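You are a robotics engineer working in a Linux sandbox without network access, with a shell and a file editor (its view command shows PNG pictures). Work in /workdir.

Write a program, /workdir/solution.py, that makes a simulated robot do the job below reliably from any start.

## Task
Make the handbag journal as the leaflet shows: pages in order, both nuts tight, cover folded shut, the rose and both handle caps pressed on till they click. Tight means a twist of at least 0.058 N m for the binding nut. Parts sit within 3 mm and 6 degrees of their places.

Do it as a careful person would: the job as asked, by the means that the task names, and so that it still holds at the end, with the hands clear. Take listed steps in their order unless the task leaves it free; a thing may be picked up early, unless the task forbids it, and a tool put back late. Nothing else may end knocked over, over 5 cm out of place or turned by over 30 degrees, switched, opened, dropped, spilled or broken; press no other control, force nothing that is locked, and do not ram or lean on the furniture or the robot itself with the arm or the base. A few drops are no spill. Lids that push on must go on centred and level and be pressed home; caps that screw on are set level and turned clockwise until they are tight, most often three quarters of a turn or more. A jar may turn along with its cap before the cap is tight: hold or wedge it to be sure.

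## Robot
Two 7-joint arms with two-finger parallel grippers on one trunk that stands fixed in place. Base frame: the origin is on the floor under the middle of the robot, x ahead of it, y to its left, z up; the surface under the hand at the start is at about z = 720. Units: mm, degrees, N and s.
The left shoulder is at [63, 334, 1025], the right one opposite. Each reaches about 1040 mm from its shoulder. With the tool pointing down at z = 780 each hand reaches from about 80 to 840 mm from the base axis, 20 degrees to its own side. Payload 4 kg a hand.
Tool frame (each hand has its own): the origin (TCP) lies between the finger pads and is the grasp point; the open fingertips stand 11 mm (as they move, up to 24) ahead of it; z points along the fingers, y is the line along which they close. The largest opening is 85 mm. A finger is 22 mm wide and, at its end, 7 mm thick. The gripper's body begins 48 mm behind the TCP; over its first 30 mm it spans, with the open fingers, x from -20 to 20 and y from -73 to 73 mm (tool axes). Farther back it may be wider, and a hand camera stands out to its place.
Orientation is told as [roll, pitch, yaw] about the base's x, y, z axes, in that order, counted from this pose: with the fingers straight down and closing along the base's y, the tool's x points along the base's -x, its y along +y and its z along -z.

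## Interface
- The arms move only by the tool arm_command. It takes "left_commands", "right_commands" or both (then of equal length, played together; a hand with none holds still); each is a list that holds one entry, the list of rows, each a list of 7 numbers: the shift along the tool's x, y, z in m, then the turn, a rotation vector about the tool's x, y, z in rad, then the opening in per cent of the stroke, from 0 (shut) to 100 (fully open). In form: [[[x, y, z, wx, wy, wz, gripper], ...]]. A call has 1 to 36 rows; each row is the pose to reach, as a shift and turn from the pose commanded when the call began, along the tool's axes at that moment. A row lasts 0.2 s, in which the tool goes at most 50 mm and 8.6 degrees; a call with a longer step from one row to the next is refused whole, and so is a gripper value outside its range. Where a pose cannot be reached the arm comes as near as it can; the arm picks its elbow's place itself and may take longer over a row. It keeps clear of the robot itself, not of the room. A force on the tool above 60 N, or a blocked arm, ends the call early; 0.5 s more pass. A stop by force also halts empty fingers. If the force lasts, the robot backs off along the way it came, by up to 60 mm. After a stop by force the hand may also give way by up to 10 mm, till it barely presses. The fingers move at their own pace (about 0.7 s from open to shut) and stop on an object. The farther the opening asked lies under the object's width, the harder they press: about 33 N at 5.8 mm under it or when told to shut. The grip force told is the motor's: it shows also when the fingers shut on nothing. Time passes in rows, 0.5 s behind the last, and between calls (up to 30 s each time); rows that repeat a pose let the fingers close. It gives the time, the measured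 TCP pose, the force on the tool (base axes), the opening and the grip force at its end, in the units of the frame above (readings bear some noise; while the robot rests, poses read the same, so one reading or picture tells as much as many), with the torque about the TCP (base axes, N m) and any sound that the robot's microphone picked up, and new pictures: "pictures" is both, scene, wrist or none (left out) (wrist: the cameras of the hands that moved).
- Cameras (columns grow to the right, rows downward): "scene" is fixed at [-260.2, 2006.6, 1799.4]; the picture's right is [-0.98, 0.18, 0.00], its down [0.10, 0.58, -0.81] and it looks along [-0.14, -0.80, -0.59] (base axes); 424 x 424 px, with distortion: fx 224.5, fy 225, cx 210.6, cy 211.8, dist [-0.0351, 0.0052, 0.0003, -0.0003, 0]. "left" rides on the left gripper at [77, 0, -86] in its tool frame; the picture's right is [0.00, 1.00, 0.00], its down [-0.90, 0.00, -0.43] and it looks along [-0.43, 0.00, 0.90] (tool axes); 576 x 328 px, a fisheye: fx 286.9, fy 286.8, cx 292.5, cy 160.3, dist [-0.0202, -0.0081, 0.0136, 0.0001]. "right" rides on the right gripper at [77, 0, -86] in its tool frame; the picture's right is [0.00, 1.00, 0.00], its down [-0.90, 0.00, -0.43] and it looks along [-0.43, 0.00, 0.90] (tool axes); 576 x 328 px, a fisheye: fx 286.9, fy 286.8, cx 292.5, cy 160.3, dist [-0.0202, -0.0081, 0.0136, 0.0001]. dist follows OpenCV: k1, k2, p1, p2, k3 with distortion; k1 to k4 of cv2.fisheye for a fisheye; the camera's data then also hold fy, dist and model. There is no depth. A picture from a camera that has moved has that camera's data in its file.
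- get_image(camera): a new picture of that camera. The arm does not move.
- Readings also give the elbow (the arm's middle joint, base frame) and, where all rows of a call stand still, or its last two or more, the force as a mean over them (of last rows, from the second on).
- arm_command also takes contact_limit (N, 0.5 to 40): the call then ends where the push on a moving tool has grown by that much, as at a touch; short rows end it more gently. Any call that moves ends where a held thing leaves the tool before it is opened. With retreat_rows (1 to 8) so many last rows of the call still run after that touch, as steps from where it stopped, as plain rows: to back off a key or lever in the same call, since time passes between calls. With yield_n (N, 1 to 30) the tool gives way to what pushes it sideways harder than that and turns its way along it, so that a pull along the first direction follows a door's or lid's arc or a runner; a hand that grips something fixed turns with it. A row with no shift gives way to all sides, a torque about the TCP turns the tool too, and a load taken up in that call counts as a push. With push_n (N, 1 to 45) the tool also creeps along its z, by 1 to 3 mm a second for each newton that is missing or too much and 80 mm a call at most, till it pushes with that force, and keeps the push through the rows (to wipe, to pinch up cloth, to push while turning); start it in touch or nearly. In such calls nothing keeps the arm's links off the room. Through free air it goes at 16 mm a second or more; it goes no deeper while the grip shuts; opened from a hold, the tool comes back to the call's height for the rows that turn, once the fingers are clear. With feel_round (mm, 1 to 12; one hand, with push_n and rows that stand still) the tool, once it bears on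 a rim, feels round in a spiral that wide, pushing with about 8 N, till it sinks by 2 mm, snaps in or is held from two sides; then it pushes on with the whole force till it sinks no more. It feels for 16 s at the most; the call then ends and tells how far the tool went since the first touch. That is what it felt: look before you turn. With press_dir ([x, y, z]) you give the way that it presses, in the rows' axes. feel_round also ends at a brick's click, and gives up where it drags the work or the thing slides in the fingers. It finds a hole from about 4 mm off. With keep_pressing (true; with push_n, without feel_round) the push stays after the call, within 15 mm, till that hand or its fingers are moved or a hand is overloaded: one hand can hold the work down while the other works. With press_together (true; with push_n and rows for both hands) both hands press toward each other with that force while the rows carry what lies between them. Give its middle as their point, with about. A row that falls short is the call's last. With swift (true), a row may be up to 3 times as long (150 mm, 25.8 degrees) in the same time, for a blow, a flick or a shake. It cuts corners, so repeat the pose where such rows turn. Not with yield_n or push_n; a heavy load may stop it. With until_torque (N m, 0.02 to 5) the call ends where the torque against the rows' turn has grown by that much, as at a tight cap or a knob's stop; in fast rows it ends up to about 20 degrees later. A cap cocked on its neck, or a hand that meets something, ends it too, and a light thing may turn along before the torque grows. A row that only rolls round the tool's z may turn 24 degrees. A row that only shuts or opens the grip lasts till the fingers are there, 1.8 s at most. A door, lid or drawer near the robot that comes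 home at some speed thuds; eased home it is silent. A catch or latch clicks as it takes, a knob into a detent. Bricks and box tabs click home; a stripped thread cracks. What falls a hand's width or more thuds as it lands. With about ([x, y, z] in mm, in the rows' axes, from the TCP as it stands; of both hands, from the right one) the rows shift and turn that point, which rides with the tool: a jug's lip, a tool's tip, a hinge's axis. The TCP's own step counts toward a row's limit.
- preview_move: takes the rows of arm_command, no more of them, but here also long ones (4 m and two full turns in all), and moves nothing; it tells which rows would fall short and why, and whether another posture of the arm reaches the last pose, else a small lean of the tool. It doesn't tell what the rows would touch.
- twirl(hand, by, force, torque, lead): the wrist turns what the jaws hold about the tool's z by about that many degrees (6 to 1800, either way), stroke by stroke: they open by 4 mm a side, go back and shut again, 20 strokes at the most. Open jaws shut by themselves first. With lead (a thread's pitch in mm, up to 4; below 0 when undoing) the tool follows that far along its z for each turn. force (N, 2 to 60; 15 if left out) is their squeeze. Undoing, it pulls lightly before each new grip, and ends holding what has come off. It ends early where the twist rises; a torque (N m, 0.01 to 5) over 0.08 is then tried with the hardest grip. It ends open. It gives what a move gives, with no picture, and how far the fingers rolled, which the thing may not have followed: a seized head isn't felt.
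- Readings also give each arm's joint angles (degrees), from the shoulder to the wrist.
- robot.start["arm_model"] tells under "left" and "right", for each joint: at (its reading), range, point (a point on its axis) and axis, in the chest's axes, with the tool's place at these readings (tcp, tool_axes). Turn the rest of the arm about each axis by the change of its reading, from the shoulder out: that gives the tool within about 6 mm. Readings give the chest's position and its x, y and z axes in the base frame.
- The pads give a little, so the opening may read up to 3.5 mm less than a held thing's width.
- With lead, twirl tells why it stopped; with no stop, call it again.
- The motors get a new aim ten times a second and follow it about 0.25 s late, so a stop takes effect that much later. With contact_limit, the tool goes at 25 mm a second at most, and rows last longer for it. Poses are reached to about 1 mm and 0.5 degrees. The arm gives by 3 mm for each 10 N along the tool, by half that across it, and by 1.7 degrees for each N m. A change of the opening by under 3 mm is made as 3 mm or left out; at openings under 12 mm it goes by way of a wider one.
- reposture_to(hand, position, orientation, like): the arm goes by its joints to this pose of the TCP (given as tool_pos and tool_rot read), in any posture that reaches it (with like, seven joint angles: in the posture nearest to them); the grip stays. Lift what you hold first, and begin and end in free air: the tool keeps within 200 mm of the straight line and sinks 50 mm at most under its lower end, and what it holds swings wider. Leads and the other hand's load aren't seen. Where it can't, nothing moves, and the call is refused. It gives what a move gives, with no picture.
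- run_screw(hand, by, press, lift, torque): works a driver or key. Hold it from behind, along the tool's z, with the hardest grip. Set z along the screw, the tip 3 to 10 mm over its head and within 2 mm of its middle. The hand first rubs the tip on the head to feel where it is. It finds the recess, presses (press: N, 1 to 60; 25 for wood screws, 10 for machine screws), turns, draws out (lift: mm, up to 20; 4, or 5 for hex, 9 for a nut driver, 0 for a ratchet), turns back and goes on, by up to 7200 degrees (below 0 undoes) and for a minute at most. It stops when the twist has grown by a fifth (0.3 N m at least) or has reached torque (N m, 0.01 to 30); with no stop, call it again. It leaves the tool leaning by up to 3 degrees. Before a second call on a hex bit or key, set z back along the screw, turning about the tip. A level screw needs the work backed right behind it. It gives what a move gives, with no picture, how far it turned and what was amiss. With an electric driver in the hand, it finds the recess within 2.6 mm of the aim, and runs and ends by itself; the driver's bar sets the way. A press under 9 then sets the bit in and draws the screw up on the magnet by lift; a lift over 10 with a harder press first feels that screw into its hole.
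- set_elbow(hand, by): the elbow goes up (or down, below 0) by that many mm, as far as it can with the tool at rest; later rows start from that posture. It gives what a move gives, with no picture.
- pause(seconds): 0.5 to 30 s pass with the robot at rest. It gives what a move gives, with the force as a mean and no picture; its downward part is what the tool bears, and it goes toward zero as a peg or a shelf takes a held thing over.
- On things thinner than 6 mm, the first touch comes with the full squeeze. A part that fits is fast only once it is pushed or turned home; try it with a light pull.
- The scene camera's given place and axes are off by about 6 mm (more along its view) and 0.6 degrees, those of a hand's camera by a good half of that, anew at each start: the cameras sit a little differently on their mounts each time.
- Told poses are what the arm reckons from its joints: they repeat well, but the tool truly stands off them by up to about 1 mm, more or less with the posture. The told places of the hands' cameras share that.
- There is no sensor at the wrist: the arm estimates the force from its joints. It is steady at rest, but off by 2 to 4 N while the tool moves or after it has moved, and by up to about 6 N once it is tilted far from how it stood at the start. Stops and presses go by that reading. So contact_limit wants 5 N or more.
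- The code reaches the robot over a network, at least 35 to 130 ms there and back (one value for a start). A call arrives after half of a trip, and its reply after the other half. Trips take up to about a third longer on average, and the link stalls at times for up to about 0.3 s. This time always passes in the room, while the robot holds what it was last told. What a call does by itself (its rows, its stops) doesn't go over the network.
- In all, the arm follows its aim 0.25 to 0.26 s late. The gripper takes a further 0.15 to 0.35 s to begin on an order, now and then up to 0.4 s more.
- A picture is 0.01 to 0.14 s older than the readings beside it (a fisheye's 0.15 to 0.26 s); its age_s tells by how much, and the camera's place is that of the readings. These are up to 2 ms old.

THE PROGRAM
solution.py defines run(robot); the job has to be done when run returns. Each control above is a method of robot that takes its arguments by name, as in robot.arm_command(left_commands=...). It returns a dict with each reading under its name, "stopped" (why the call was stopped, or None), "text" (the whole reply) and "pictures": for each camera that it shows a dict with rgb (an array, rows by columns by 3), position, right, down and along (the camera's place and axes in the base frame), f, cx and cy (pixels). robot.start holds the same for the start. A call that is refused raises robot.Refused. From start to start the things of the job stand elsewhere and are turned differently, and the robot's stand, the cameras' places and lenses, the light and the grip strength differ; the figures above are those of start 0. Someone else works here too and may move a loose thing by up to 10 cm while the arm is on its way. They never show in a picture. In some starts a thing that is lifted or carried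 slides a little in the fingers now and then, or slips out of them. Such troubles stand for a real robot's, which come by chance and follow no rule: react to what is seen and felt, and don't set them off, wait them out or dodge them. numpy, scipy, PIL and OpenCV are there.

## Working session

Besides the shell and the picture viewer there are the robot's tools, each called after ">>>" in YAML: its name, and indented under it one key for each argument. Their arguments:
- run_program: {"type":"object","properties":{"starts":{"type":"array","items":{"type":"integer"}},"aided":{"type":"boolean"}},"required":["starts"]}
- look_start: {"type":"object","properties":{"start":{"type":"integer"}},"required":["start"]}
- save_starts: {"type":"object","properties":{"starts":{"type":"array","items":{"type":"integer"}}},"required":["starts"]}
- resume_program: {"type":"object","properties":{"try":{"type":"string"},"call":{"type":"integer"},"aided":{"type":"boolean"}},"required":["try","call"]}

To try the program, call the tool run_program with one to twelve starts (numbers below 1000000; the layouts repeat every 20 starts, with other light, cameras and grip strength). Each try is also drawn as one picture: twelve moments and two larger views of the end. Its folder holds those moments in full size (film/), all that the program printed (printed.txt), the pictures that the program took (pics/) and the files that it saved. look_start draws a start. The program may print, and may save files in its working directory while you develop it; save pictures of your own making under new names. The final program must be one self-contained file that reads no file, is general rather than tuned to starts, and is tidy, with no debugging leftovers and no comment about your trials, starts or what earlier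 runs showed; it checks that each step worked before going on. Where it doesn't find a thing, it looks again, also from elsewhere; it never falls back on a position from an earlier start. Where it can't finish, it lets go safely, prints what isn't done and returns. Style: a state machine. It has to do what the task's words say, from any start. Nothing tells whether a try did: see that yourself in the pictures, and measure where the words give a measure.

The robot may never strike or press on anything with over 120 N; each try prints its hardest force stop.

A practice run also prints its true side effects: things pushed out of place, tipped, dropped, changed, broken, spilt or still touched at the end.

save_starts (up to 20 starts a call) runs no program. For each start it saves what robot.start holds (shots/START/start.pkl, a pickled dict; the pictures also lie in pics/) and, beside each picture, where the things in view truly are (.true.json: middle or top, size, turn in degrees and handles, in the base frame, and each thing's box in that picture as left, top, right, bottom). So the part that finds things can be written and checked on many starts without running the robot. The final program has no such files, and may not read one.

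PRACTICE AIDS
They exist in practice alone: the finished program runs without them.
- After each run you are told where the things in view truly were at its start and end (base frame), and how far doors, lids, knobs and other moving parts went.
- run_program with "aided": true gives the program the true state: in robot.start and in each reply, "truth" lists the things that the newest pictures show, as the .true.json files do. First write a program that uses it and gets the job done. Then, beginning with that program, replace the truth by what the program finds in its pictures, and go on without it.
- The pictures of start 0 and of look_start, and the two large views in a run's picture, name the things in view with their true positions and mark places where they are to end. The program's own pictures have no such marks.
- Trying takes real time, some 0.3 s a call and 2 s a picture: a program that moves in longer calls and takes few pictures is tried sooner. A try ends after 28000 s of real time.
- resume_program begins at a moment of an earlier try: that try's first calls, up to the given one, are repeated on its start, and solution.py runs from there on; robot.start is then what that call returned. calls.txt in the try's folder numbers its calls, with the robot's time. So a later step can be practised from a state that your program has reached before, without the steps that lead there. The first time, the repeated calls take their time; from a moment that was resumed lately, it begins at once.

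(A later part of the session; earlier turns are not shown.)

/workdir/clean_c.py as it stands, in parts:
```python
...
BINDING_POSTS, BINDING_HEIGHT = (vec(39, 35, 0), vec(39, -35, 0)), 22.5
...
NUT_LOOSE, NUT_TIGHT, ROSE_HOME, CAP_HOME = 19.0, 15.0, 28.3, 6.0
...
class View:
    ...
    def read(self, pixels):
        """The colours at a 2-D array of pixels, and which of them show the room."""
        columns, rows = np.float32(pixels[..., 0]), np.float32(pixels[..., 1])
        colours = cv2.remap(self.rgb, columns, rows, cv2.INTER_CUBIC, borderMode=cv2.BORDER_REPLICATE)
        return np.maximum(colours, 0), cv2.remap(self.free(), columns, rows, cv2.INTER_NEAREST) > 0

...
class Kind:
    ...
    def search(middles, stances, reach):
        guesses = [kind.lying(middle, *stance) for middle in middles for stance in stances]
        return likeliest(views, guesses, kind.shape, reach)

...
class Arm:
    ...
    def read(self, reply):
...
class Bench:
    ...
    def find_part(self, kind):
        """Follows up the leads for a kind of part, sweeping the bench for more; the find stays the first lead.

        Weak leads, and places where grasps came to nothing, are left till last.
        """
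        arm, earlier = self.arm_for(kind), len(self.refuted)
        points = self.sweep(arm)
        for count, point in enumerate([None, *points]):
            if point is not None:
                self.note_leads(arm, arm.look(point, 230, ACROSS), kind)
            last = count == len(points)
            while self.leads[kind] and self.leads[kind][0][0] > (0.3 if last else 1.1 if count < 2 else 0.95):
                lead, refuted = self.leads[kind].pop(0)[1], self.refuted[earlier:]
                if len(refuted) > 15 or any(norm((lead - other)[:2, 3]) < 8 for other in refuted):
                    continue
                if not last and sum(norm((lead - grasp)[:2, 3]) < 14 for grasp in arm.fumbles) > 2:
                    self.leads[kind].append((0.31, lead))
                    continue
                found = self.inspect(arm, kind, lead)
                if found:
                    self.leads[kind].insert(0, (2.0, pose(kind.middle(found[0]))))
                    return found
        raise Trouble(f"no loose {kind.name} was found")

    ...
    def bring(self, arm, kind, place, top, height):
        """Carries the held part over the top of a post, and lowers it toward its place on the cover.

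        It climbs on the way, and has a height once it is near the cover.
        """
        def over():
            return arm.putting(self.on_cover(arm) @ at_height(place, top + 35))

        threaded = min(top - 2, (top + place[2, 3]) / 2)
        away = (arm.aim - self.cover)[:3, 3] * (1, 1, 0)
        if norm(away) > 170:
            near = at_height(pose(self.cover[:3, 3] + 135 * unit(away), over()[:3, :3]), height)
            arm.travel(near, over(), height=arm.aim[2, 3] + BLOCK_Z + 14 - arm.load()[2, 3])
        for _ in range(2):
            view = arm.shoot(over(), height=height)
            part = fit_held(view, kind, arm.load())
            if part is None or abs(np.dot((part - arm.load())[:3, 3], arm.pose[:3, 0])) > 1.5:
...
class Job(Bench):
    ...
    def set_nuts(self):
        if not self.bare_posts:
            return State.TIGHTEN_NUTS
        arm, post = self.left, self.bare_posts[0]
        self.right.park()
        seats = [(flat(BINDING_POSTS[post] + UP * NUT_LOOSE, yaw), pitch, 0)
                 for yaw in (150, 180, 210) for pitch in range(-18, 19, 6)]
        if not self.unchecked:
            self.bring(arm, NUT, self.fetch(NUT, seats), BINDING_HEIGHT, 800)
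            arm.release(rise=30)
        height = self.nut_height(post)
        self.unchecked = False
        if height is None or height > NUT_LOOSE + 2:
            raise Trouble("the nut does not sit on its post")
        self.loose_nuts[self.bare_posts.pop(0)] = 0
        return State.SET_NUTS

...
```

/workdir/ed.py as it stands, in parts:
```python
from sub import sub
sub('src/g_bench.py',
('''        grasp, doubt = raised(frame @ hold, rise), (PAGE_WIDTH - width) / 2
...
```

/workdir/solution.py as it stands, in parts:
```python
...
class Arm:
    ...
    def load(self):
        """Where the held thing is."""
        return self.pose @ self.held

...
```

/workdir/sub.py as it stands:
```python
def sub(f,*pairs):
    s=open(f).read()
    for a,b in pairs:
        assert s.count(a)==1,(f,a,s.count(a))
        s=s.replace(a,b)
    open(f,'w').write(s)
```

View /workdir/view/b.png

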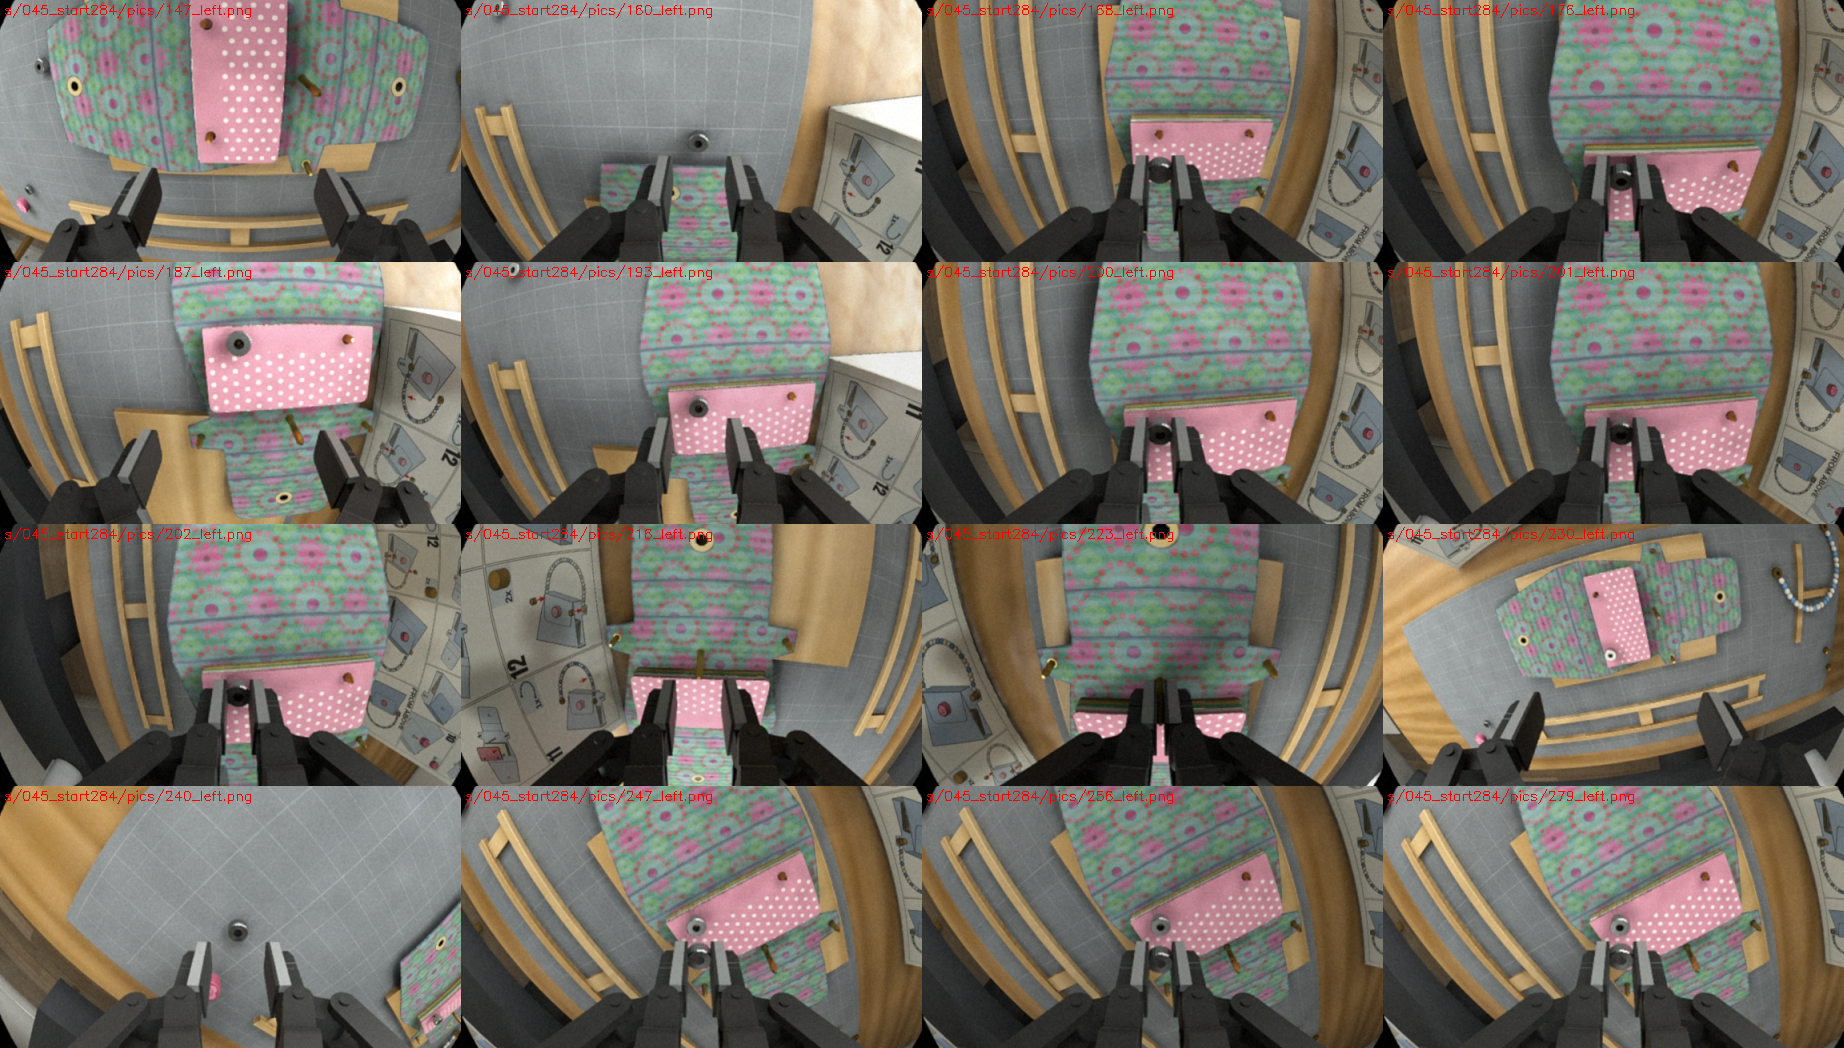

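View /workdir/view/a.png

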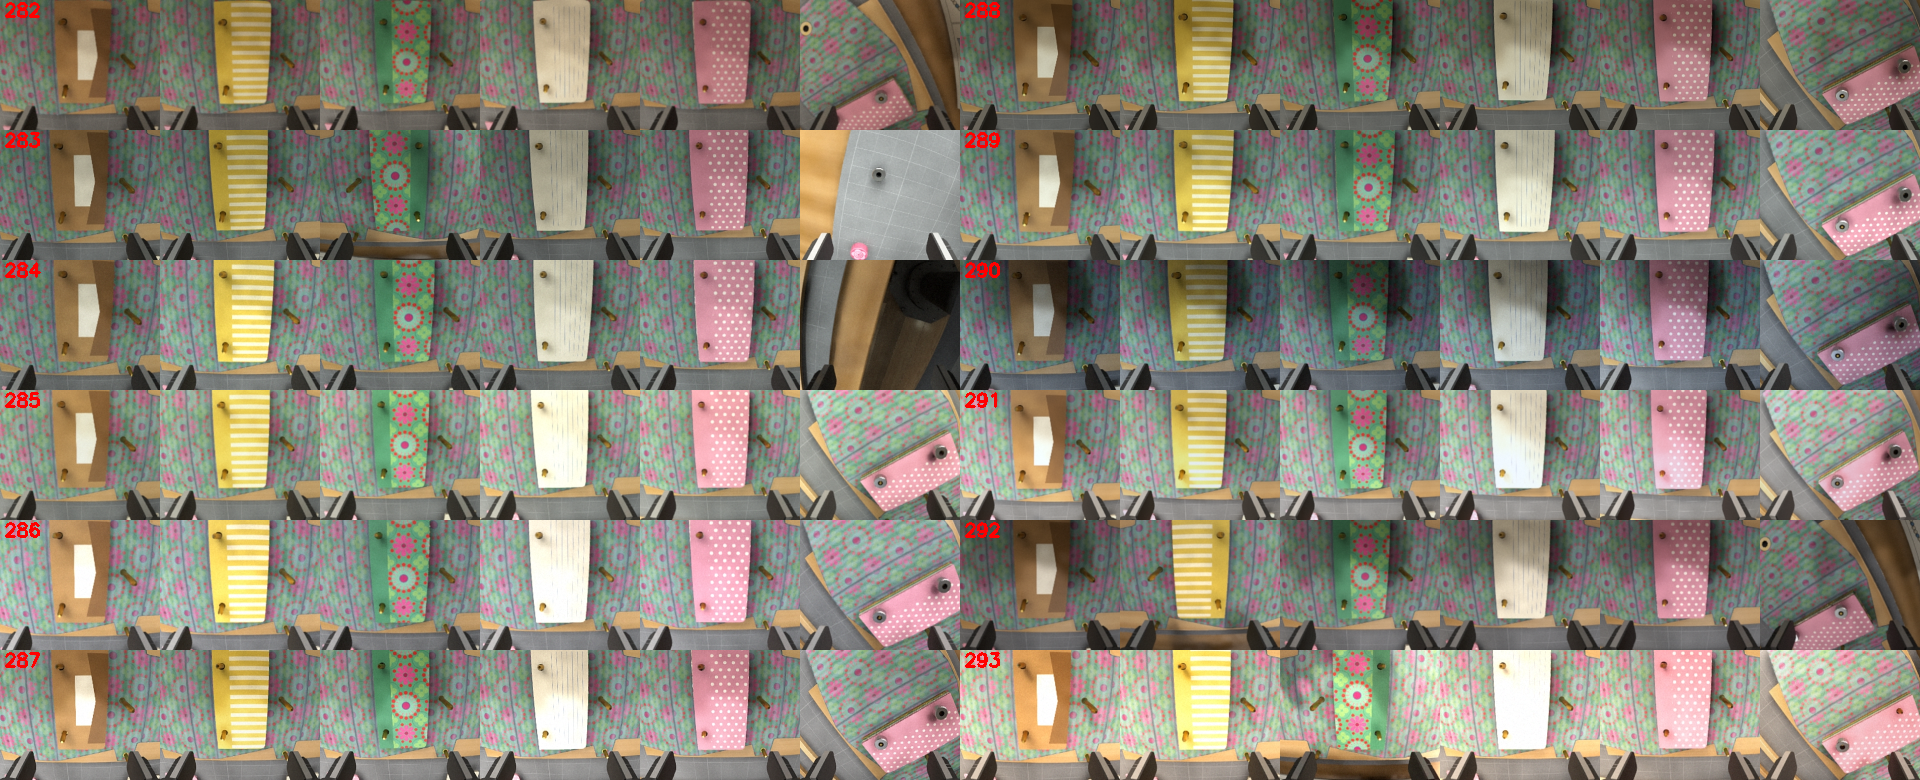

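```bash
cd /workdir; python3 - <<'E'
import glob,re,numpy as np
A=[];H=[]
for d in sorted(glob.glob('runs/044_*')+glob.glob('runs/03[2347]_*')):
    st=None;cur=None
    for l in open(d+'/log.txt'):
        m=re.search(r'== (\w+)',l)
        if m: st=m[1]; cur=None
        if st!='SET_NUTS': continue
        m=re.search(r' foot \w+ -> ([\d.\-]+)',l)
        if m:
            if cur is None: cur=[d[5:],[],'']; A.append(cur)
            cur[1].append(float(m[1]))
        if cur is not None and re.search(r' push 9',l): cur[2]+='F'
        m=re.search(r'nut_on_post \w+ -> ([\d.]+)',l)
        if m: H.append(float(m[1]))
f=np.array([a[1][0] for a in A]); print(len(f),np.percentile(f,[0,5,50,95,99,100])); print([a for a in A if a[1][0]>19.9 or a[2]]); print(np.percentile(H,[0,5,50,95,100]))
E
python3 - <<'E'
L=[l.split() for l in open('/workdir/runs/045_start284/calls.txt') if l[0].isdigit()]
p=0;o=[]
for l in L:
    n,t=int(l[0]),float(l[1])
    if 112<=n<=160: o.append(f"{n}:{t-p:.1f}")
    p=t
print(' '.join(o))
E
```

```text
115 [18.12   18.872  19.45   20.215  20.6278 21.27  ]
[['032_start201', [20.26, 20.26], ''], ['032_start204', [19.97, 19.97], ''], ['032_start206', [20.66, 14.75], 'F'], ['033_start213', [19.94, 19.94], ''], ['033_start219', [20.43, 20.43], ''], ['033_start223', [20.12, 20.12], ''], ['034_start230', [20.26, 20.26], ''], ['034_start230', [20.2, 20.2], ''], ['034_start234', [19.96, 19.96], ''], ['044_start272', [21.27, 17.37], 'F'], ['044_start273', [20.25, 20.25], ''], ['044_start277', [19.96, 19.96], ''], ['044_start278', [19.91, 19.91], '']]
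[18.25  18.875 20.25  20.75  20.75 ]
112:1.3 113:2.2 114:1.9 115:1.1 116:1.2 117:0.7 118:1.3 119:1.3 120:1.2 121:2.7 122:2.7 123:2.7 124:2.1 125:0.9 126:3.2 127:1.5 128:4.8 129:5.3 130:1.6 131:1.0 132:2.1 133:0.7 134:1.4 135:0.9 136:1.1 137:2.2 138:1.5 139:1.9 140:1.0 141:16.9 142:2.6 143:0.9 144:1.3 145:1.0 146:2.0 147:1.3 148:1.6 149:1.3 150:1.1 151:1.4 152:0.7 153:1.5 154:1.5 155:1.1 156:3.0 157:1.5 158:3.8 159:2.9 160:1.3
```

```bash
cd /workdir; cp -r src src_ctx14c; python3 - <<'E'
from sub import sub
sub('src/g_bench.py',
("threaded = min(top - 2, (top + place[2, 3]) / 2)","threaded = place[2, 3] + max(3, (top - place[2, 3]) / 2)"),
('''                self.leads[kind].pop(0)
                return
            self.unchecked = False
''','''                self.leads[kind].pop(0)
                return
'''))
sub('src/h_job.py',("height > NUT_LOOSE + 2:","height > BINDING_HEIGHT:"))
E
./mk.sh src/[a-z]*.py; cp solution.py clean_d.py; diff clean_c.py solution.py; python3 -c "exec(open('solution.py').read()); print('loads')"; awk 'length>120' solution.py | wc -l
```

```text
1728c1728
<         threaded = min(top - 2, (top + place[2, 3]) / 2)
---
>         threaded = place[2, 3] + max(3, (top - place[2, 3]) / 2)
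1755d1754
<             self.unchecked = False
2009c2008
<         if height is None or height > NUT_LOOSE + 2:
---
>         if height is None or height > BINDING_HEIGHT:
loads
0
```

>>> run_program:
  starts: [294,295,296,297,298,299,300,301,302,303,304,305]

```text
start 294: the program ran to its end; ended at 1057 s after 486 calls; force stops 0; side effects: none; picture: runs/046_start294/film.png
truly, at the start (base frame, mm): journal cover middle [584.0, 130.0, 753.0], turned -89.0 degrees; board page middle [419.0, 147.0, 735.0], turned -89.0 degrees; board page middle [423.0, -38.0, 735.0], turned -89.0 degrees; board page middle [414.0, 332.0, 735.0], turned -89.0 degrees; board page middle [421.0, 54.0, 735.0], turned -89.0 degrees; board page middle [416.0, 239.0, 735.0], turned -89.0 degrees; bead handle middle [577.0, -96.0, 736.0], turned 27.0 degrees; binding nut middle [520.0, 517.0, 730.0], turned -157.0 degrees; binding nut middle [576.0, 360.0, 730.0], turned 166.0 degrees; rose button middle [421.0, 510.0, 732.0], turned 50.0 degrees; handle cap middle [462.0, -166.0, 732.0], turned 159.0 degrees; handle cap middle [379.0, -181.0, 732.0], turned -142.0 degrees; page rest middle [419.0, 143.0, 730.0], turned -89.0 degrees; journal cover flap middle [587.0, 23.0, 735.0], turned to -0.0 degrees (shut 90.0, open 0.0); project board middle [514.0, 149.0, 723.0], turned -89.0 degrees; journal cover top strip middle [586.0, 65.0, 735.0], turned to -0.0 degrees (shut 90.0, open 0.0)
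truly, at the end (base frame, mm): journal cover middle [593.0, 130.0, 752.0], turned -88.0 degrees; bead handle middle [597.0, 48.0, 739.0], turned -87.0 degrees; rose button middle [594.0, 108.0, 769.0], turned 78.0 degrees; page rest middle [420.0, 143.0, 730.0], turned -89.0 degrees; journal cover spine middle [591.0, 181.0, 747.0], turned to 90.0 degrees (shut 90.0, open 0.0); project board middle [515.0, 149.0, 723.0], turned -89.0 degrees; handle rest middle [572.0, -166.0, 730.0], turned -89.0 degrees
truly, parts that move: journal cover flap turns from 90 (shut) to 0 (open) degrees: -0 at the start, -0.1 to 99 on the way, 93.1 at the end; journal cover top strip turns from 90 (shut) to 0 (open) degrees: -0 at the start, -0.1 to 100.7 on the way, 86.3 at the end; journal cover front panel turns from 90 (shut) to 0 (open) degrees: -0 at the start, -0.1 to 98.5 on the way, 89.7 at the end; journal cover spine turns from 90 (shut) to 0 (open) degrees: 0 at the start, 0 to 98 on the way, 90 at the end
The journal is finished.

start 295: the program ran to its end; ended at 1059 s after 495 calls; force stops 0; side effects: none; picture: runs/046_start295/film.png
truly, at the start (base frame, mm): journal cover middle [510.0, 227.0, 746.0], turned 85.0 degrees; board page middle [328.0, -2.0, 735.0], turned -90.0 degrees; board page middle [329.0, -187.0, 735.0], turned -90.0 degrees; board page middle [326.0, 183.0, 735.0], turned -90.0 degrees; board page middle [329.0, -95.0, 735.0], turned -90.0 degrees; board page middle [327.0, 90.0, 735.0], turned -90.0 degrees; bead handle middle [564.0, -372.0, 729.0], turned -155.0 degrees; binding nut middle [356.0, 368.0, 730.0], turned 58.0 degrees; rose button middle [359.0, 297.0, 732.0], turned -90.0 degrees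; handle cap middle [411.0, -419.0, 726.0], turned 102.0 degrees; handle cap middle [296.0, -322.0, 732.0], turned -172.0 degrees; handbag journal leaflet middle [731.0, -8.0, 853.0], turned -91.0 degrees; pressing block middle [493.0, -5.0, 730.0], turned -90.0 degrees; journal cover flap middle [520.0, 333.0, 734.0], turned to 2.4 degrees (shut 90.0, open 0.0); project board middle [423.0, -1.0, 723.0], turned -90.0 degrees; journal cover front panel middle [499.0, 105.0, 735.0], turned to 2.6 degrees (shut 90.0, open 0.0)
truly, at the end (base frame, mm): journal cover middle [502.0, -25.0, 752.0], turned -88.0 degrees; bead handle middle [506.0, -107.0, 739.0], turned -88.0 degrees; rose button middle [503.0, -47.0, 769.0], turned -13.0 degrees; handle rest middle [476.0, -317.0, 730.0], turned -90.0 degrees
truly, parts that move: journal cover flap turns from 90 (shut) to 0 (open) degrees: 2.4 at the start, -0.1 to 99.2 on the way, 93.1 at the end; journal cover front panel turns from 90 (shut) to 0 (open) degrees: 2.6 at the start, 0.3 to 92 on the way, 87.1 at the end; journal cover top strip turns from 90 (shut) to 0 (open) degrees: 5.5 at the start, -0.1 to 93.2 on the way, 86.3 at the end; journal cover spine turns from 90 (shut) to 0 (open) degrees: 4.5 at the start, 0.2 to 97.3 on the way, 92.5 at the end
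The journal is finished.

start 296: the program ran to its end; ended at 1597 s after 686 calls; force stops 0; side effects: none; picture: runs/046_start296/film.png
truly, at the start (base frame, mm): journal cover middle [601.0, 44.0, 753.0], turned -88.0 degrees; board page middle [435.0, 60.0, 735.0], turned -88.0 degrees; board page middle [442.0, -125.0, 735.0], turned -88.0 degrees; board page middle [429.0, 245.0, 735.0], turned -88.0 degrees; board page middle [439.0, -33.0, 735.0], turned -88.0 degrees; board page middle [432.0, 152.0, 735.0], turned -88.0 degrees; bead handle middle [672.0, -263.0, 733.0], turned 130.0 degrees; binding nut middle [350.0, 351.0, 727.0], turned 85.0 degrees; binding nut middle [591.0, 284.0, 730.0], turned -130.0 degrees; rose button middle [414.0, 415.0, 732.0], turned -163.0 degrees; handle cap middle [516.0, -88.0, 732.0], turned -79.0 degrees; handle cap middle [384.0, -270.0, 732.0], turned 47.0 degrees; journal cover flap middle [605.0, -63.0, 735.0], turned to -0.0 degrees (shut 90.0, open 0.0); page rest middle [436.0, 56.0, 730.0], turned -88.0 degrees; journal cover top strip middle [603.0, -21.0, 735.0], turned to -0.0 degrees (shut 90.0, open 0.0); handle rest middle [591.0, -251.0, 730.0], turned -88.0 degrees
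truly, at the end (base frame, mm): journal cover middle [609.0, 47.0, 752.0], turned -86.0 degrees; bead handle middle [614.0, -36.0, 739.0], turned -86.0 degrees; rose button middle [611.0, 25.0, 769.0], turned -69.0 degrees; handle rest middle [592.0, -251.0, 730.0], turned -88.0 degrees
truly, parts that move: journal cover flap turns from 90 (shut) to 0 (open) degrees: -0 at the start, -0.1 to 99 on the way, 93.1 at the end; journal cover top strip turns from 90 (shut) to 0 (open) degrees: -0 at the start, -0.1 to 93.9 on the way, 86.3 at the end; journal cover front panel turns from 90 (shut) to 0 (open) degrees: -0 at the start, -0.1 to 98.6 on the way, 90.5 at the end; journal cover spine turns from 90 (shut) to 0 (open) degrees: 0 at the start, 0 to 96.8 on the way, 89.2 at the end
Trouble while setting the nuts on their posts: no loose nut was found
Trouble while setting the nuts on their posts: the nut is not where it was
The journal is finished.

start 297: the program ran to its end; ended at 1106 s after 488 calls; force stops 0; side effects: none; picture: runs/046_start297/film.png
truly, at the start (base frame, mm): journal cover middle [607.0, 16.0, 753.0], turned -90.0 degrees; board page middle [442.0, 38.0, 735.0], turned -90.0 degrees; board page middle [441.0, -147.0, 735.0], turned -90.0 degrees; board page middle [444.0, 223.0, 735.0], turned -90.0 degrees; board page middle [442.0, -54.0, 735.0], turned -90.0 degrees; board page middle [443.0, 131.0, 735.0], turned -90.0 degrees; bead handle middle [600.0, -265.0, 735.0], turned 6.0 degrees; binding nut middle [479.0, 346.0, 730.0], turned -75.0 degrees; binding nut middle [659.0, 263.0, 730.0], turned 100.0 degrees; rose button middle [418.0, 379.0, 732.0], turned 102.0 degrees; handle cap middle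 [378.0, -227.0, 732.0], turned 143.0 degrees; handle cap middle [443.0, -230.0, 732.0], turned -173.0 degrees; page rest middle [442.0, 34.0, 730.0], turned -90.0 degrees; journal cover flap middle [606.0, -91.0, 735.0], turned to -0.0 degrees (shut 90.0, open 0.0); journal cover top strip middle [607.0, -49.0, 735.0], turned to -0.0 degrees (shut 90.0, open 0.0); handle rest middle [585.0, -279.0, 730.0], turned -90.0 degrees
truly, at the end (base frame, mm): journal cover middle [614.0, 17.0, 752.0], turned -89.0 degrees; bead handle middle [617.0, -64.0, 739.0], turned -88.0 degrees; rose button middle [615.0, -5.0, 769.0], turned 155.0 degrees; handle rest middle [586.0, -279.0, 730.0], turned -90.0 degrees
truly, parts that move: journal cover flap turns from 90 (shut) to 0 (open) degrees: -0 at the start, -0.1 to 99 on the way, 93.1 at the end; journal cover top strip turns from 90 (shut) to 0 (open) degrees: -0 at the start, -0.1 to 98.9 on the way, 86.2 at the end; journal cover front panel turns from 90 (shut) to 0 (open) degrees: -0 at the start, -0.1 to 97.5 on the way, 88.9 at the end; journal cover spine turns from 90 (shut) to 0 (open) degrees: 0 at the start, 0 to 98.7 on the way, 90.8 at the end
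The journal is finished.

start 298: the program ran to its end; ended at 1249 s after 576 calls; force stops 0; side effects: none; picture: runs/046_start298/film.png
truly, at the start (base frame, mm): journal cover middle [635.0, 137.0, 753.0], turned 108.0 degrees; board page middle [480.0, 30.0, 735.0], turned -90.0 degrees; board page middle [480.0, -155.0, 735.0], turned -90.0 degrees; board page middle [480.0, 215.0, 735.0], turned -90.0 degrees; board page middle [480.0, -63.0, 735.0], turned -90.0 degrees; board page middle [480.0, 122.0, 735.0], turned -90.0 degrees; bead handle middle [667.0, -220.0, 735.0], turned 136.0 degrees; binding nut middle [611.0, 369.0, 730.0], turned 34.0 degrees; binding nut middle [695.0, 314.0, 730.0], turned -58.0 degrees; rose button middle [515.0, 373.0, 732.0], turned -138.0 degrees; handle cap middle [540.0, -217.0, 732.0], turned 176.0 degrees; handle cap middle [513.0, -370.0, 726.0], turned -175.0 degrees; page rest middle [480.0, 26.0, 730.0], turned -90.0 degrees; project board middle [575.0, 30.0, 723.0], turned -90.0 degrees; pressing block middle [645.0, 26.0, 730.0], turned -90.0 degrees; journal cover front panel middle [673.0, 20.0, 735.0], turned to -0.0 degrees (shut 90.0, open 0.0)
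truly, at the end (base frame, mm): journal cover middle [659.0, 7.0, 752.0], turned -87.0 degrees; bead handle middle [663.0, -76.0, 739.0], turned -87.0 degrees; rose button middle [659.0, -15.0, 769.0], turned -68.0 degrees; handle cap middle [728.0, -24.0, 747.0], turned -155.0 degrees; handle rest middle [627.0, -286.0, 730.0], turned -90.0 degrees
truly, parts that move: journal cover front panel turns from 90 (shut) to 0 (open) degrees: -0 at the start, -0.1 to 98.6 on the way, 89.6 at the end; journal cover flap turns from 90 (shut) to 0 (open) degrees: -0 at the start, -0.1 to 99.2 on the way, 93.1 at the end; journal cover top strip turns from 90 (shut) to 0 (open) degrees: -0.1 at the start, -0.1 to 86.7 on the way, 86.3 at the end; journal cover spine turns from 90 (shut) to 0 (open) degrees: -0.1 at the start, -0.1 to 96.8 on the way, 90 at the end
Trouble while stacking the pages: the left arm stopped: stopped in row 3 (left hand): the held thing left the tool; the commanded pose is now the measured one
Trouble while stacking the pages: the left arm stopped: stopped in row 3 (left hand): the held thing left the tool; the commanded pose is now the measured one
The journal is finished.

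start 299: the program ran to its end; ended at 980 s after 458 calls; force stops 0; side effects: none; picture: runs/046_start299/film.png
truly, at the start (base frame, mm): journal cover middle [596.0, 47.0, 753.0], turned -91.0 degrees; board page middle [431.0, 70.0, 735.0], turned -91.0 degrees; board page middle [429.0, -115.0, 735.0], turned -91.0 degrees; board page middle [433.0, 255.0, 735.0], turned -91.0 degrees; board page middle [430.0, -23.0, 735.0], turned -91.0 degrees; board page middle [432.0, 162.0, 735.0], turned -91.0 degrees; bead handle middle [630.0, -251.0, 735.0], turned -161.0 degrees; binding nut middle [554.0, 371.0, 730.0], turned 5.0 degrees; binding nut middle [631.0, 258.0, 730.0], turned 72.0 degrees; rose button middle [468.0, 433.0, 732.0], turned 99.0 degrees; handle cap middle [416.0, -250.0, 732.0], turned -107.0 degrees; handle cap middle [378.0, -271.0, 732.0], turned 74.0 degrees; journal cover front panel middle [597.0, 170.0, 735.0], turned to -0.0 degrees (shut 90.0, open 0.0); journal cover flap middle [595.0, -60.0, 735.0], turned to -0.0 degrees (shut 90.0, open 0.0); journal cover spine middle [596.0, 111.0, 735.0], turned to 0.0 degrees (shut 90.0, open 0.0); page rest middle [431.0, 66.0, 730.0], turned -91.0 degrees
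truly, at the end (base frame, mm): journal cover middle [602.0, 48.0, 752.0], turned -89.0 degrees; bead handle middle [605.0, -34.0, 739.0], turned -88.0 degrees; rose button middle [603.0, 26.0, 769.0], turned 116.0 degrees; handle rest middle [574.0, -248.0, 730.0], turned -91.0 degrees
truly, parts that move: journal cover front panel turns from 90 (shut) to 0 (open) degrees: -0 at the start, -0.1 to 98.6 on the way, 90.1 at the end; journal cover flap turns from 90 (shut) to 0 (open) degrees: -0 at the start, -0.1 to 99.1 on the way, 93.1 at the end; journal cover spine turns from 90 (shut) to 0 (open) degrees: 0 at the start, 0 to 97.1 on the way, 89.6 at the end; journal cover top strip turns from 90 (shut) to 0 (open) degrees: -0 at the start, -0.1 to 93.6 on the way, 86.3 at the end
The journal is finished.

start 300: the program ran to its end; ended at 1082 s after 486 calls; force stops 0; side effects: none; picture: runs/046_start300/film.png
truly, at the start (base frame, mm): journal cover middle [594.0, 155.0, 753.0], turned 91.0 degrees; board page middle [430.0, 55.0, 735.0], turned -88.0 degrees; board page middle [438.0, -130.0, 735.0], turned -88.0 degrees; board page middle [423.0, 239.0, 735.0], turned -88.0 degrees; board page middle [434.0, -38.0, 735.0], turned -88.0 degrees; board page middle [427.0, 147.0, 735.0], turned -88.0 degrees; bead handle middle [603.0, -210.0, 735.0], turned -134.0 degrees; binding nut middle [355.0, 300.0, 730.0], turned 81.0 degrees; binding nut middle [587.0, 418.0, 730.0], turned 59.0 degrees; rose button middle [547.0, 356.0, 732.0], turned 138.0 degrees; handle cap middle [439.0, -237.0, 732.0], turned 16.0 degrees; handle cap middle [382.0, -252.0, 732.0], turned 133.0 degrees; journal cover flap middle [591.0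, 262.0, 734.0], turned to -0.0 degrees (shut 90.0, open 0.0); journal cover top strip middle [592.0, 220.0, 735.0], turned to -0.1 degrees (shut 90.0, open 0.0); handle rest middle [588.0, -255.0, 730.0], turned -88.0 degrees; journal cover front panel middle [597.0, 32.0, 735.0], turned to -0.0 degrees (shut 90.0, open 0.0)
truly, at the end (base frame, mm): journal cover middle [605.0, 42.0, 752.0], turned -86.0 degrees; bead handle middle [611.0, -39.0, 739.0], turned -86.0 degrees; rose button middle [607.0, 20.0, 769.0], turned -158.0 degrees; handle rest middle [589.0, -256.0, 730.0], turned -88.0 degrees
truly, parts that move: journal cover flap turns from 90 (shut) to 0 (open) degrees: -0 at the start, -0.1 to 99.1 on the way, 93.1 at the end; journal cover top strip turns from 90 (shut) to 0 (open) degrees: -0.1 at the start, -0.1 to 93 on the way, 86.2 at the end; journal cover front panel turns from 90 (shut) to 0 (open) degrees: -0 at the start, -0 to 97.8 on the way, 89.6 at the end; journal cover spine turns from 90 (shut) to 0 (open) degrees: -0 at the start, -0 to 97 on the way, 90 at the end
The journal is finished.

start 301: the program ran to its end; ended at 1055 s after 486 calls; force stops 0; side effects: none; picture: runs/046_start301/film.png
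truly, at the start (base frame, mm): journal cover middle [593.0, 351.0, 749.0], turned 80.0 degrees; board page middle [437.0, 194.0, 735.0], turned -90.0 degrees; board page middle [436.0, 9.0, 735.0], turned -90.0 degrees; board page middle [438.0, 379.0, 735.0], turned -90.0 degrees; board page middle [437.0, 102.0, 735.0], turned -90.0 degrees; board page middle [438.0, 287.0, 735.0], turned -90.0 degrees; bead handle middle [580.0, -165.0, 733.0], turned -59.0 degrees; binding nut middle [525.0, 475.0, 730.0], turned 47.0 degrees; binding nut middle [658.0, 515.0, 730.0], turned 75.0 degrees; rose button middle [379.0, 491.0, 732.0], turned 118.0 degrees; handle cap middle [527.0, 15.0, 732.0], turned 103.0 degrees; handle cap middle [407.0, -104.0, 732.0], turned 50.0 degrees; page rest middle [437.0, 190.0, 730.0], turned -90.0 degrees; project board middle [532.0, 194.0, 723.0], turned -90.0 degrees; journal cover flap middle [612.0, 454.0, 727.0], turned to 1.3 degrees (shut 90.0, open 0.0); journal cover top strip middle [604.0, 413.0, 728.0], turned to 2.7 degrees (shut 90.0, open 0.0)
truly, at the end (base frame, mm): journal cover middle [608.0, 178.0, 752.0], turned -87.0 degrees; bead handle middle [613.0, 96.0, 739.0], turned -87.0 degrees; rose button middle [609.0, 156.0, 769.0], turned -151.0 degrees; page rest middle [438.0, 190.0, 730.0], turned -90.0 degrees; journal cover spine middle [605.0, 229.0, 747.0], turned to 87.2 degrees (shut 90.0, open 0.0); project board middle [534.0, 194.0, 723.0], turned -90.0 degrees; journal cover front panel middle [607.0, 184.0, 761.0], turned to 92.5 degrees (shut 90.0, open 0.0); pressing block middle [613.0, 193.0, 730.0], turned -89.0 degrees; journal cover flap middle [609.0, 153.0, 763.0], turned to 92.8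 degrees (shut 90.0, open 0.0)
truly, parts that move: journal cover flap turns from 90 (shut) to 0 (open) degrees: 1.3 at the start, -0.1 to 99 on the way, 92.8 at the end; journal cover top strip turns from 90 (shut) to 0 (open) degrees: 2.7 at the start, -0.3 to 94.1 on the way, 86.6 at the end; journal cover spine turns from 90 (shut) to 0 (open) degrees: -0.9 at the start, -0.9 to 97.4 on the way, 87.2 at the end; journal cover front panel turns from 90 (shut) to 0 (open) degrees: -0.4 at the start, -0.4 to 97.9 on the way, 92.5 at the end
The journal is finished.

start 302: the program ran to its end; ended at 1115 s after 505 calls; force stops 0; side effects: none; picture: runs/046_start302/film.png
truly, at the start (base frame, mm): journal cover middle [544.0, 44.0, 751.0], turned 97.0 degrees; board page middle [380.0, -86.0, 735.0], turned -90.0 degrees; board page middle [382.0, -271.0, 735.0], turned -90.0 degrees; board page middle [379.0, 99.0, 735.0], turned -90.0 degrees; board page middle [381.0, -179.0, 735.0], turned -90.0 degrees; board page middle [380.0, 6.0, 735.0], turned -90.0 degrees; bead handle middle [539.0, -269.0, 736.0], turned 162.0 degrees; binding nut middle [366.0, 249.0, 730.0], turned -30.0 degrees; binding nut middle [521.0, 249.0, 730.0], turned -84.0 degrees; rose button middle [417.0, 216.0, 732.0], turned 17.0 degrees; handle cap middle [406.0, -326.0, 732.0], turned 78.0 degrees; handle cap middle [336.0, -423.0, 732.0], turned -16.0 degrees; journal cover front panel middle [558.0, -79.0, 740.0], turned to -0.3 degrees (shut 90.0, open 0.0); pressing block middle [545.0, -90.0, 730.0], turned -90.0 degrees; project board middle [475.0, -86.0, 723.0], turned -90.0 degrees; journal cover spine middle [552.0, -21.0, 737.0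], turned to -0.8 degrees (shut 90.0, open 0.0)
truly, at the end (base frame, mm): journal cover middle [559.0, -112.0, 752.0], turned -88.0 degrees; bead handle middle [561.0, -194.0, 739.0], turned -88.0 degrees; rose button middle [559.0, -134.0, 769.0], turned 74.0 degrees; handle rest middle [528.0, -402.0, 730.0], turned -90.0 degrees; journal cover top strip middle [560.0, -163.0, 748.0], turned to 86.3 degrees (shut 90.0, open 0.0); journal cover flap middle [559.0, -136.0, 763.0], turned to 93.1 degrees (shut 90.0, open 0.0)
truly, parts that move: journal cover front panel turns from 90 (shut) to 0 (open) degrees: -0.3 at the start, -0.3 to 96.4 on the way, 86.5 at the end; journal cover spine turns from 90 (shut) to 0 (open) degrees: -0.8 at the start, -0.9 to 101.1 on the way, 93.2 at the end; journal cover flap turns from 90 (shut) to 0 (open) degrees: 0.5 at the start, -0.1 to 99.2 on the way, 93.1 at the end; journal cover top strip turns from 90 (shut) to 0 (open) degrees: 0.9 at the start, -0.1 to 86.7 on the way, 86.3 at the end
Trouble while pressing the caps on: the cap is not where it was
The journal is finished.

start 303: the program ran to its end; ended at 1030 s after 481 calls; force stops 0; side effects: none; picture: runs/046_start303/film.png
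truly, at the start (base frame, mm): journal cover middle [494.0, 73.0, 753.0], turned 93.0 degrees; board page middle [337.0, 118.0, 735.0], turned -90.0 degrees; board page middle [336.0, -67.0, 735.0], turned -90.0 degrees; board page middle [338.0, 303.0, 735.0], turned -90.0 degrees; board page middle [337.0, 25.0, 735.0], turned -90.0 degrees; board page middle [337.0, 210.0, 735.0], turned -90.0 degrees; bead handle middle [546.0, -192.0, 734.0], turned 120.0 degrees; binding nut middle [351.0, 355.0, 730.0], turned -61.0 degrees; binding nut middle [565.0, 413.0, 730.0], turned -40.0 degrees; rose button middle [396.0, 466.0, 732.0], turned 75.0 degrees; handle cap middle [344.0, -192.0, 732.0], turned -135.0 degrees; handle cap middle [289.0, -219.0, 732.0], turned -174.0 degrees; journal cover spine middle [497.0, 9.0, 735.0], turned to -0.0 degrees (shut 90.0, open 0.0); page rest middle [337.0, 114.0, 730.0], turned -90.0 degrees; journal cover front panel middle [500.0, -50.0, 734.0], turned to -0.1 degrees (shut 90.0, open 0.0); project board middle [432.0, 118.0, 723.0], turned -90.0 degrees
truly, at the end (base frame, mm): journal cover middle [508.0, 97.0, 752.0], turned -89.0 degrees; bead handle middle [509.0, 16.0, 739.0], turned -89.0 degrees; rose button middle [508.0, 75.0, 769.0], turned 153.0 degrees; handle rest middle [481.0, -198.0, 730.0], turned -91.0 degrees; journal cover spine middle [507.0, 148.0, 747.0], turned to 91.9 degrees (shut 90.0, open 0.0); project board middle [433.0, 118.0, 723.0], turned -90.0 degrees; page rest middle [338.0, 114.0, 730.0], turned -90.0 degrees
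truly, parts that move: journal cover spine turns from 90 (shut) to 0 (open) degrees: -0 at the start, -0 to 98.7 on the way, 91.9 at the end; journal cover front panel turns from 90 (shut) to 0 (open) degrees: -0.1 at the start, -0.1 to 95.2 on the way, 87.8 at the end; journal cover flap turns from 90 (shut) to 0 (open) degrees: 0 at the start, -0.1 to 99.1 on the way, 93.1 at the end; journal cover top strip turns from 90 (shut) to 0 (open) degrees: 0 at the start, -0.1 to 93.6 on the way, 86.2 at the end
The journal is finished.

start 304: the program ran to its end; ended at 1101 s after 508 calls; force stops 0; side effects: none; picture: runs/046_start304/film.png
truly, at the start (base frame, mm): journal cover middle [554.0, 60.0, 753.0], turned -91.0 degrees; board page middle [389.0, 83.0, 735.0], turned -91.0 degrees; board page middle [387.0, -102.0, 735.0], turned -91.0 degrees; board page middle [392.0, 268.0, 735.0], turned -91.0 degrees; board page middle [388.0, -10.0, 735.0], turned -91.0 degrees; board page middle [390.0, 175.0, 735.0], turned -91.0 degrees; bead handle middle [561.0, -229.0, 736.0], turned -151.0 degrees; binding nut middle [425.0, 364.0, 730.0], turned 59.0 degrees; binding nut middle [577.0, 252.0, 730.0], turned 157.0 degrees; rose button middle [387.0, 410.0, 732.0], turned 40.0 degrees; handle cap middle [415.0, -282.0, 732.0], turned 89.0 degrees; handle cap middle [372.0, -302.0, 732.0], turned 54.0 degrees; handle rest middle [530.0, -235.0, 730.0], turned -91.0 degrees; journal cover flap middle [552.0, -47.0, 735.0], turned to -0.0 degrees (shut 90.0, open 0.0); journal cover top strip middle [553.0, -5.0, 735.0], turned to -0.0 degrees (shut 90.0, open 0.0); pressing block middle [554.0, 76.0, 730.0], turned -91.0 degrees
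truly, at the end (base frame, mm): journal cover middle [563.0, 62.0, 752.0], turned -88.0 degrees; bead handle middle [565.0, -21.0, 739.0], turned -88.0 degrees; rose button middle [563.0, 40.0, 769.0], turned 117.0 degrees; handle rest middle [532.0, -235.0, 730.0], turned -91.0 degrees
truly, parts that move: journal cover flap turns from 90 (shut) to 0 (open) degrees: -0 at the start, -0.1 to 99.2 on the way, 93.1 at the end; journal cover top strip turns from 90 (shut) to 0 (open) degrees: -0 at the start, -0.1 to 93.8 on the way, 86.3 at the end; journal cover front panel turns from 90 (shut) to 0 (open) degrees: -0 at the start, -0.1 to 97.4 on the way, 88.6 at the end; journal cover spine turns from 90 (shut) to 0 (open) degrees: 0 at the start, 0 to 99.3 on the way, 91 at the end
Trouble while pressing the caps on: the cap did not click
The journal is finished.

start 305: the program ran to its end; ended at 1230 s after 556 calls; force stops 0; side effects: none; picture: runs/046_start305/film.png
truly, at the start (base frame, mm): journal cover middle [595.0, 59.0, 753.0], turned -90.0 degrees; board page middle [430.0, 80.0, 735.0], turned -90.0 degrees; board page middle [430.0, -105.0, 735.0], turned -90.0 degrees; board page middle [430.0, 265.0, 735.0], turned -90.0 degrees; board page middle [430.0, -12.0, 735.0], turned -90.0 degrees; board page middle [430.0, 173.0, 735.0], turned -90.0 degrees; bead handle middle [584.0, -284.0, 732.0], turned -47.0 degrees; binding nut middle [450.0, 314.0, 730.0], turned -73.0 degrees; binding nut middle [602.0, 394.0, 730.0], turned 108.0 degrees; rose button middle [535.0, 270.0, 732.0], turned -22.0 degrees; handle cap middle [569.0, -145.0, 732.0], turned -36.0 degrees; handle cap middle [369.0, -259.0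, 732.0], turned 87.0 degrees; handle rest middle [575.0, -236.0, 730.0], turned -90.0 degrees; journal cover flap middle [595.0, -48.0, 735.0], turned to -0.0 degrees (shut 90.0, open 0.0); journal cover top strip middle [595.0, -6.0, 735.0], turned to -0.0 degrees (shut 90.0, open 0.0); project board middle [525.0, 80.0, 723.0], turned -90.0 degrees
truly, at the end (base frame, mm): journal cover middle [603.0, 59.0, 752.0], turned -89.0 degrees; bead handle middle [604.0, -23.0, 739.0], turned -89.0 degrees; rose button middle [603.0, 37.0, 769.0], turned 30.0 degrees; handle rest middle [576.0, -236.0, 730.0], turned -90.0 degrees
truly, parts that move: journal cover flap turns from 90 (shut) to 0 (open) degrees: -0 at the start, -0.1 to 99.1 on the way, 93.1 at the end; journal cover top strip turns from 90 (shut) to 0 (open) degrees: -0 at the start, -0.1 to 93.6 on the way, 86.3 at the end; journal cover front panel turns from 90 (shut) to 0 (open) degrees: -0 at the start, -0.1 to 98 on the way, 88.2 at the end; journal cover spine turns from 90 (shut) to 0 (open) degrees: 0 at the start, 0 to 99.2 on the way, 91.4 at the end
The journal is finished.
```

```bash
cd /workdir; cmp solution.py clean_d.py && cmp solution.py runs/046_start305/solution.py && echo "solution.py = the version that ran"
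grep -c twirl runs/046_start*/calls.txt | tr '\n' ' '
python3 - <<'E'
import glob,cv2,json,numpy as np
num=lambda f:int(f.split('/')[-1].split('_')[0])
def small(f): return cv2.resize(cv2.imread(f)[:260,130:450],None,fx=.6,fy=.6,interpolation=cv2.INTER_AREA)
rows=[]
for s in range(294,306):
    fs=sorted(glob.glob(f'runs/046_start{s}/pics/*_left.png'),key=num)
    p=np.array([json.load(open(f[:-4]+'.json'))['position'] for f in fs])
    pages=[fs[k] for k in range(1,len(fs)) if 868<p[k,2]<892 and 868<p[k-1,2]<892 and np.hypot(*(p[k]-p[k-1])[:2])<30][:5]
    n=[num(f) for f in fs]
    after=[fs[k] for k in range(1,len(fs)) if n[k]-n[k-1]>42][:2]
    rs=sorted(glob.glob(f'runs/046_start{s}/pics/*_right.png'),key=num)[-3:]
    ims=[small(f) for f in pages]+[np.zeros((156,192,3),np.uint8)]*(5-len(pages))
    ims+=[small(f) for f in after]+[np.zeros((156,192,3),np.uint8)]*(2-len(after))+[small(f) for f in rs]
    r=np.hstack(ims); cv2.putText(r,str(s),(4,18),0,.7,(0,0,255),2); rows.append(r)
cv2.imwrite('view/a.png',np.vstack(rows))
E
```

```text
solution.py = the version that ran
runs/046_start294/calls.txt:4 runs/046_start295/calls.txt:4 runs/046_start296/calls.txt:4 runs/046_start297/calls.txt:4 runs/046_start298/calls.txt:4 runs/046_start299/calls.txt:4 runs/046_start300/calls.txt:4 runs/046_start301/calls.txt:4 runs/046_start302/calls.txt:4 runs/046_start303/calls.txt:4 runs/046_start304/calls.txt:4 runs/046_start305/calls.txt:4 
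```

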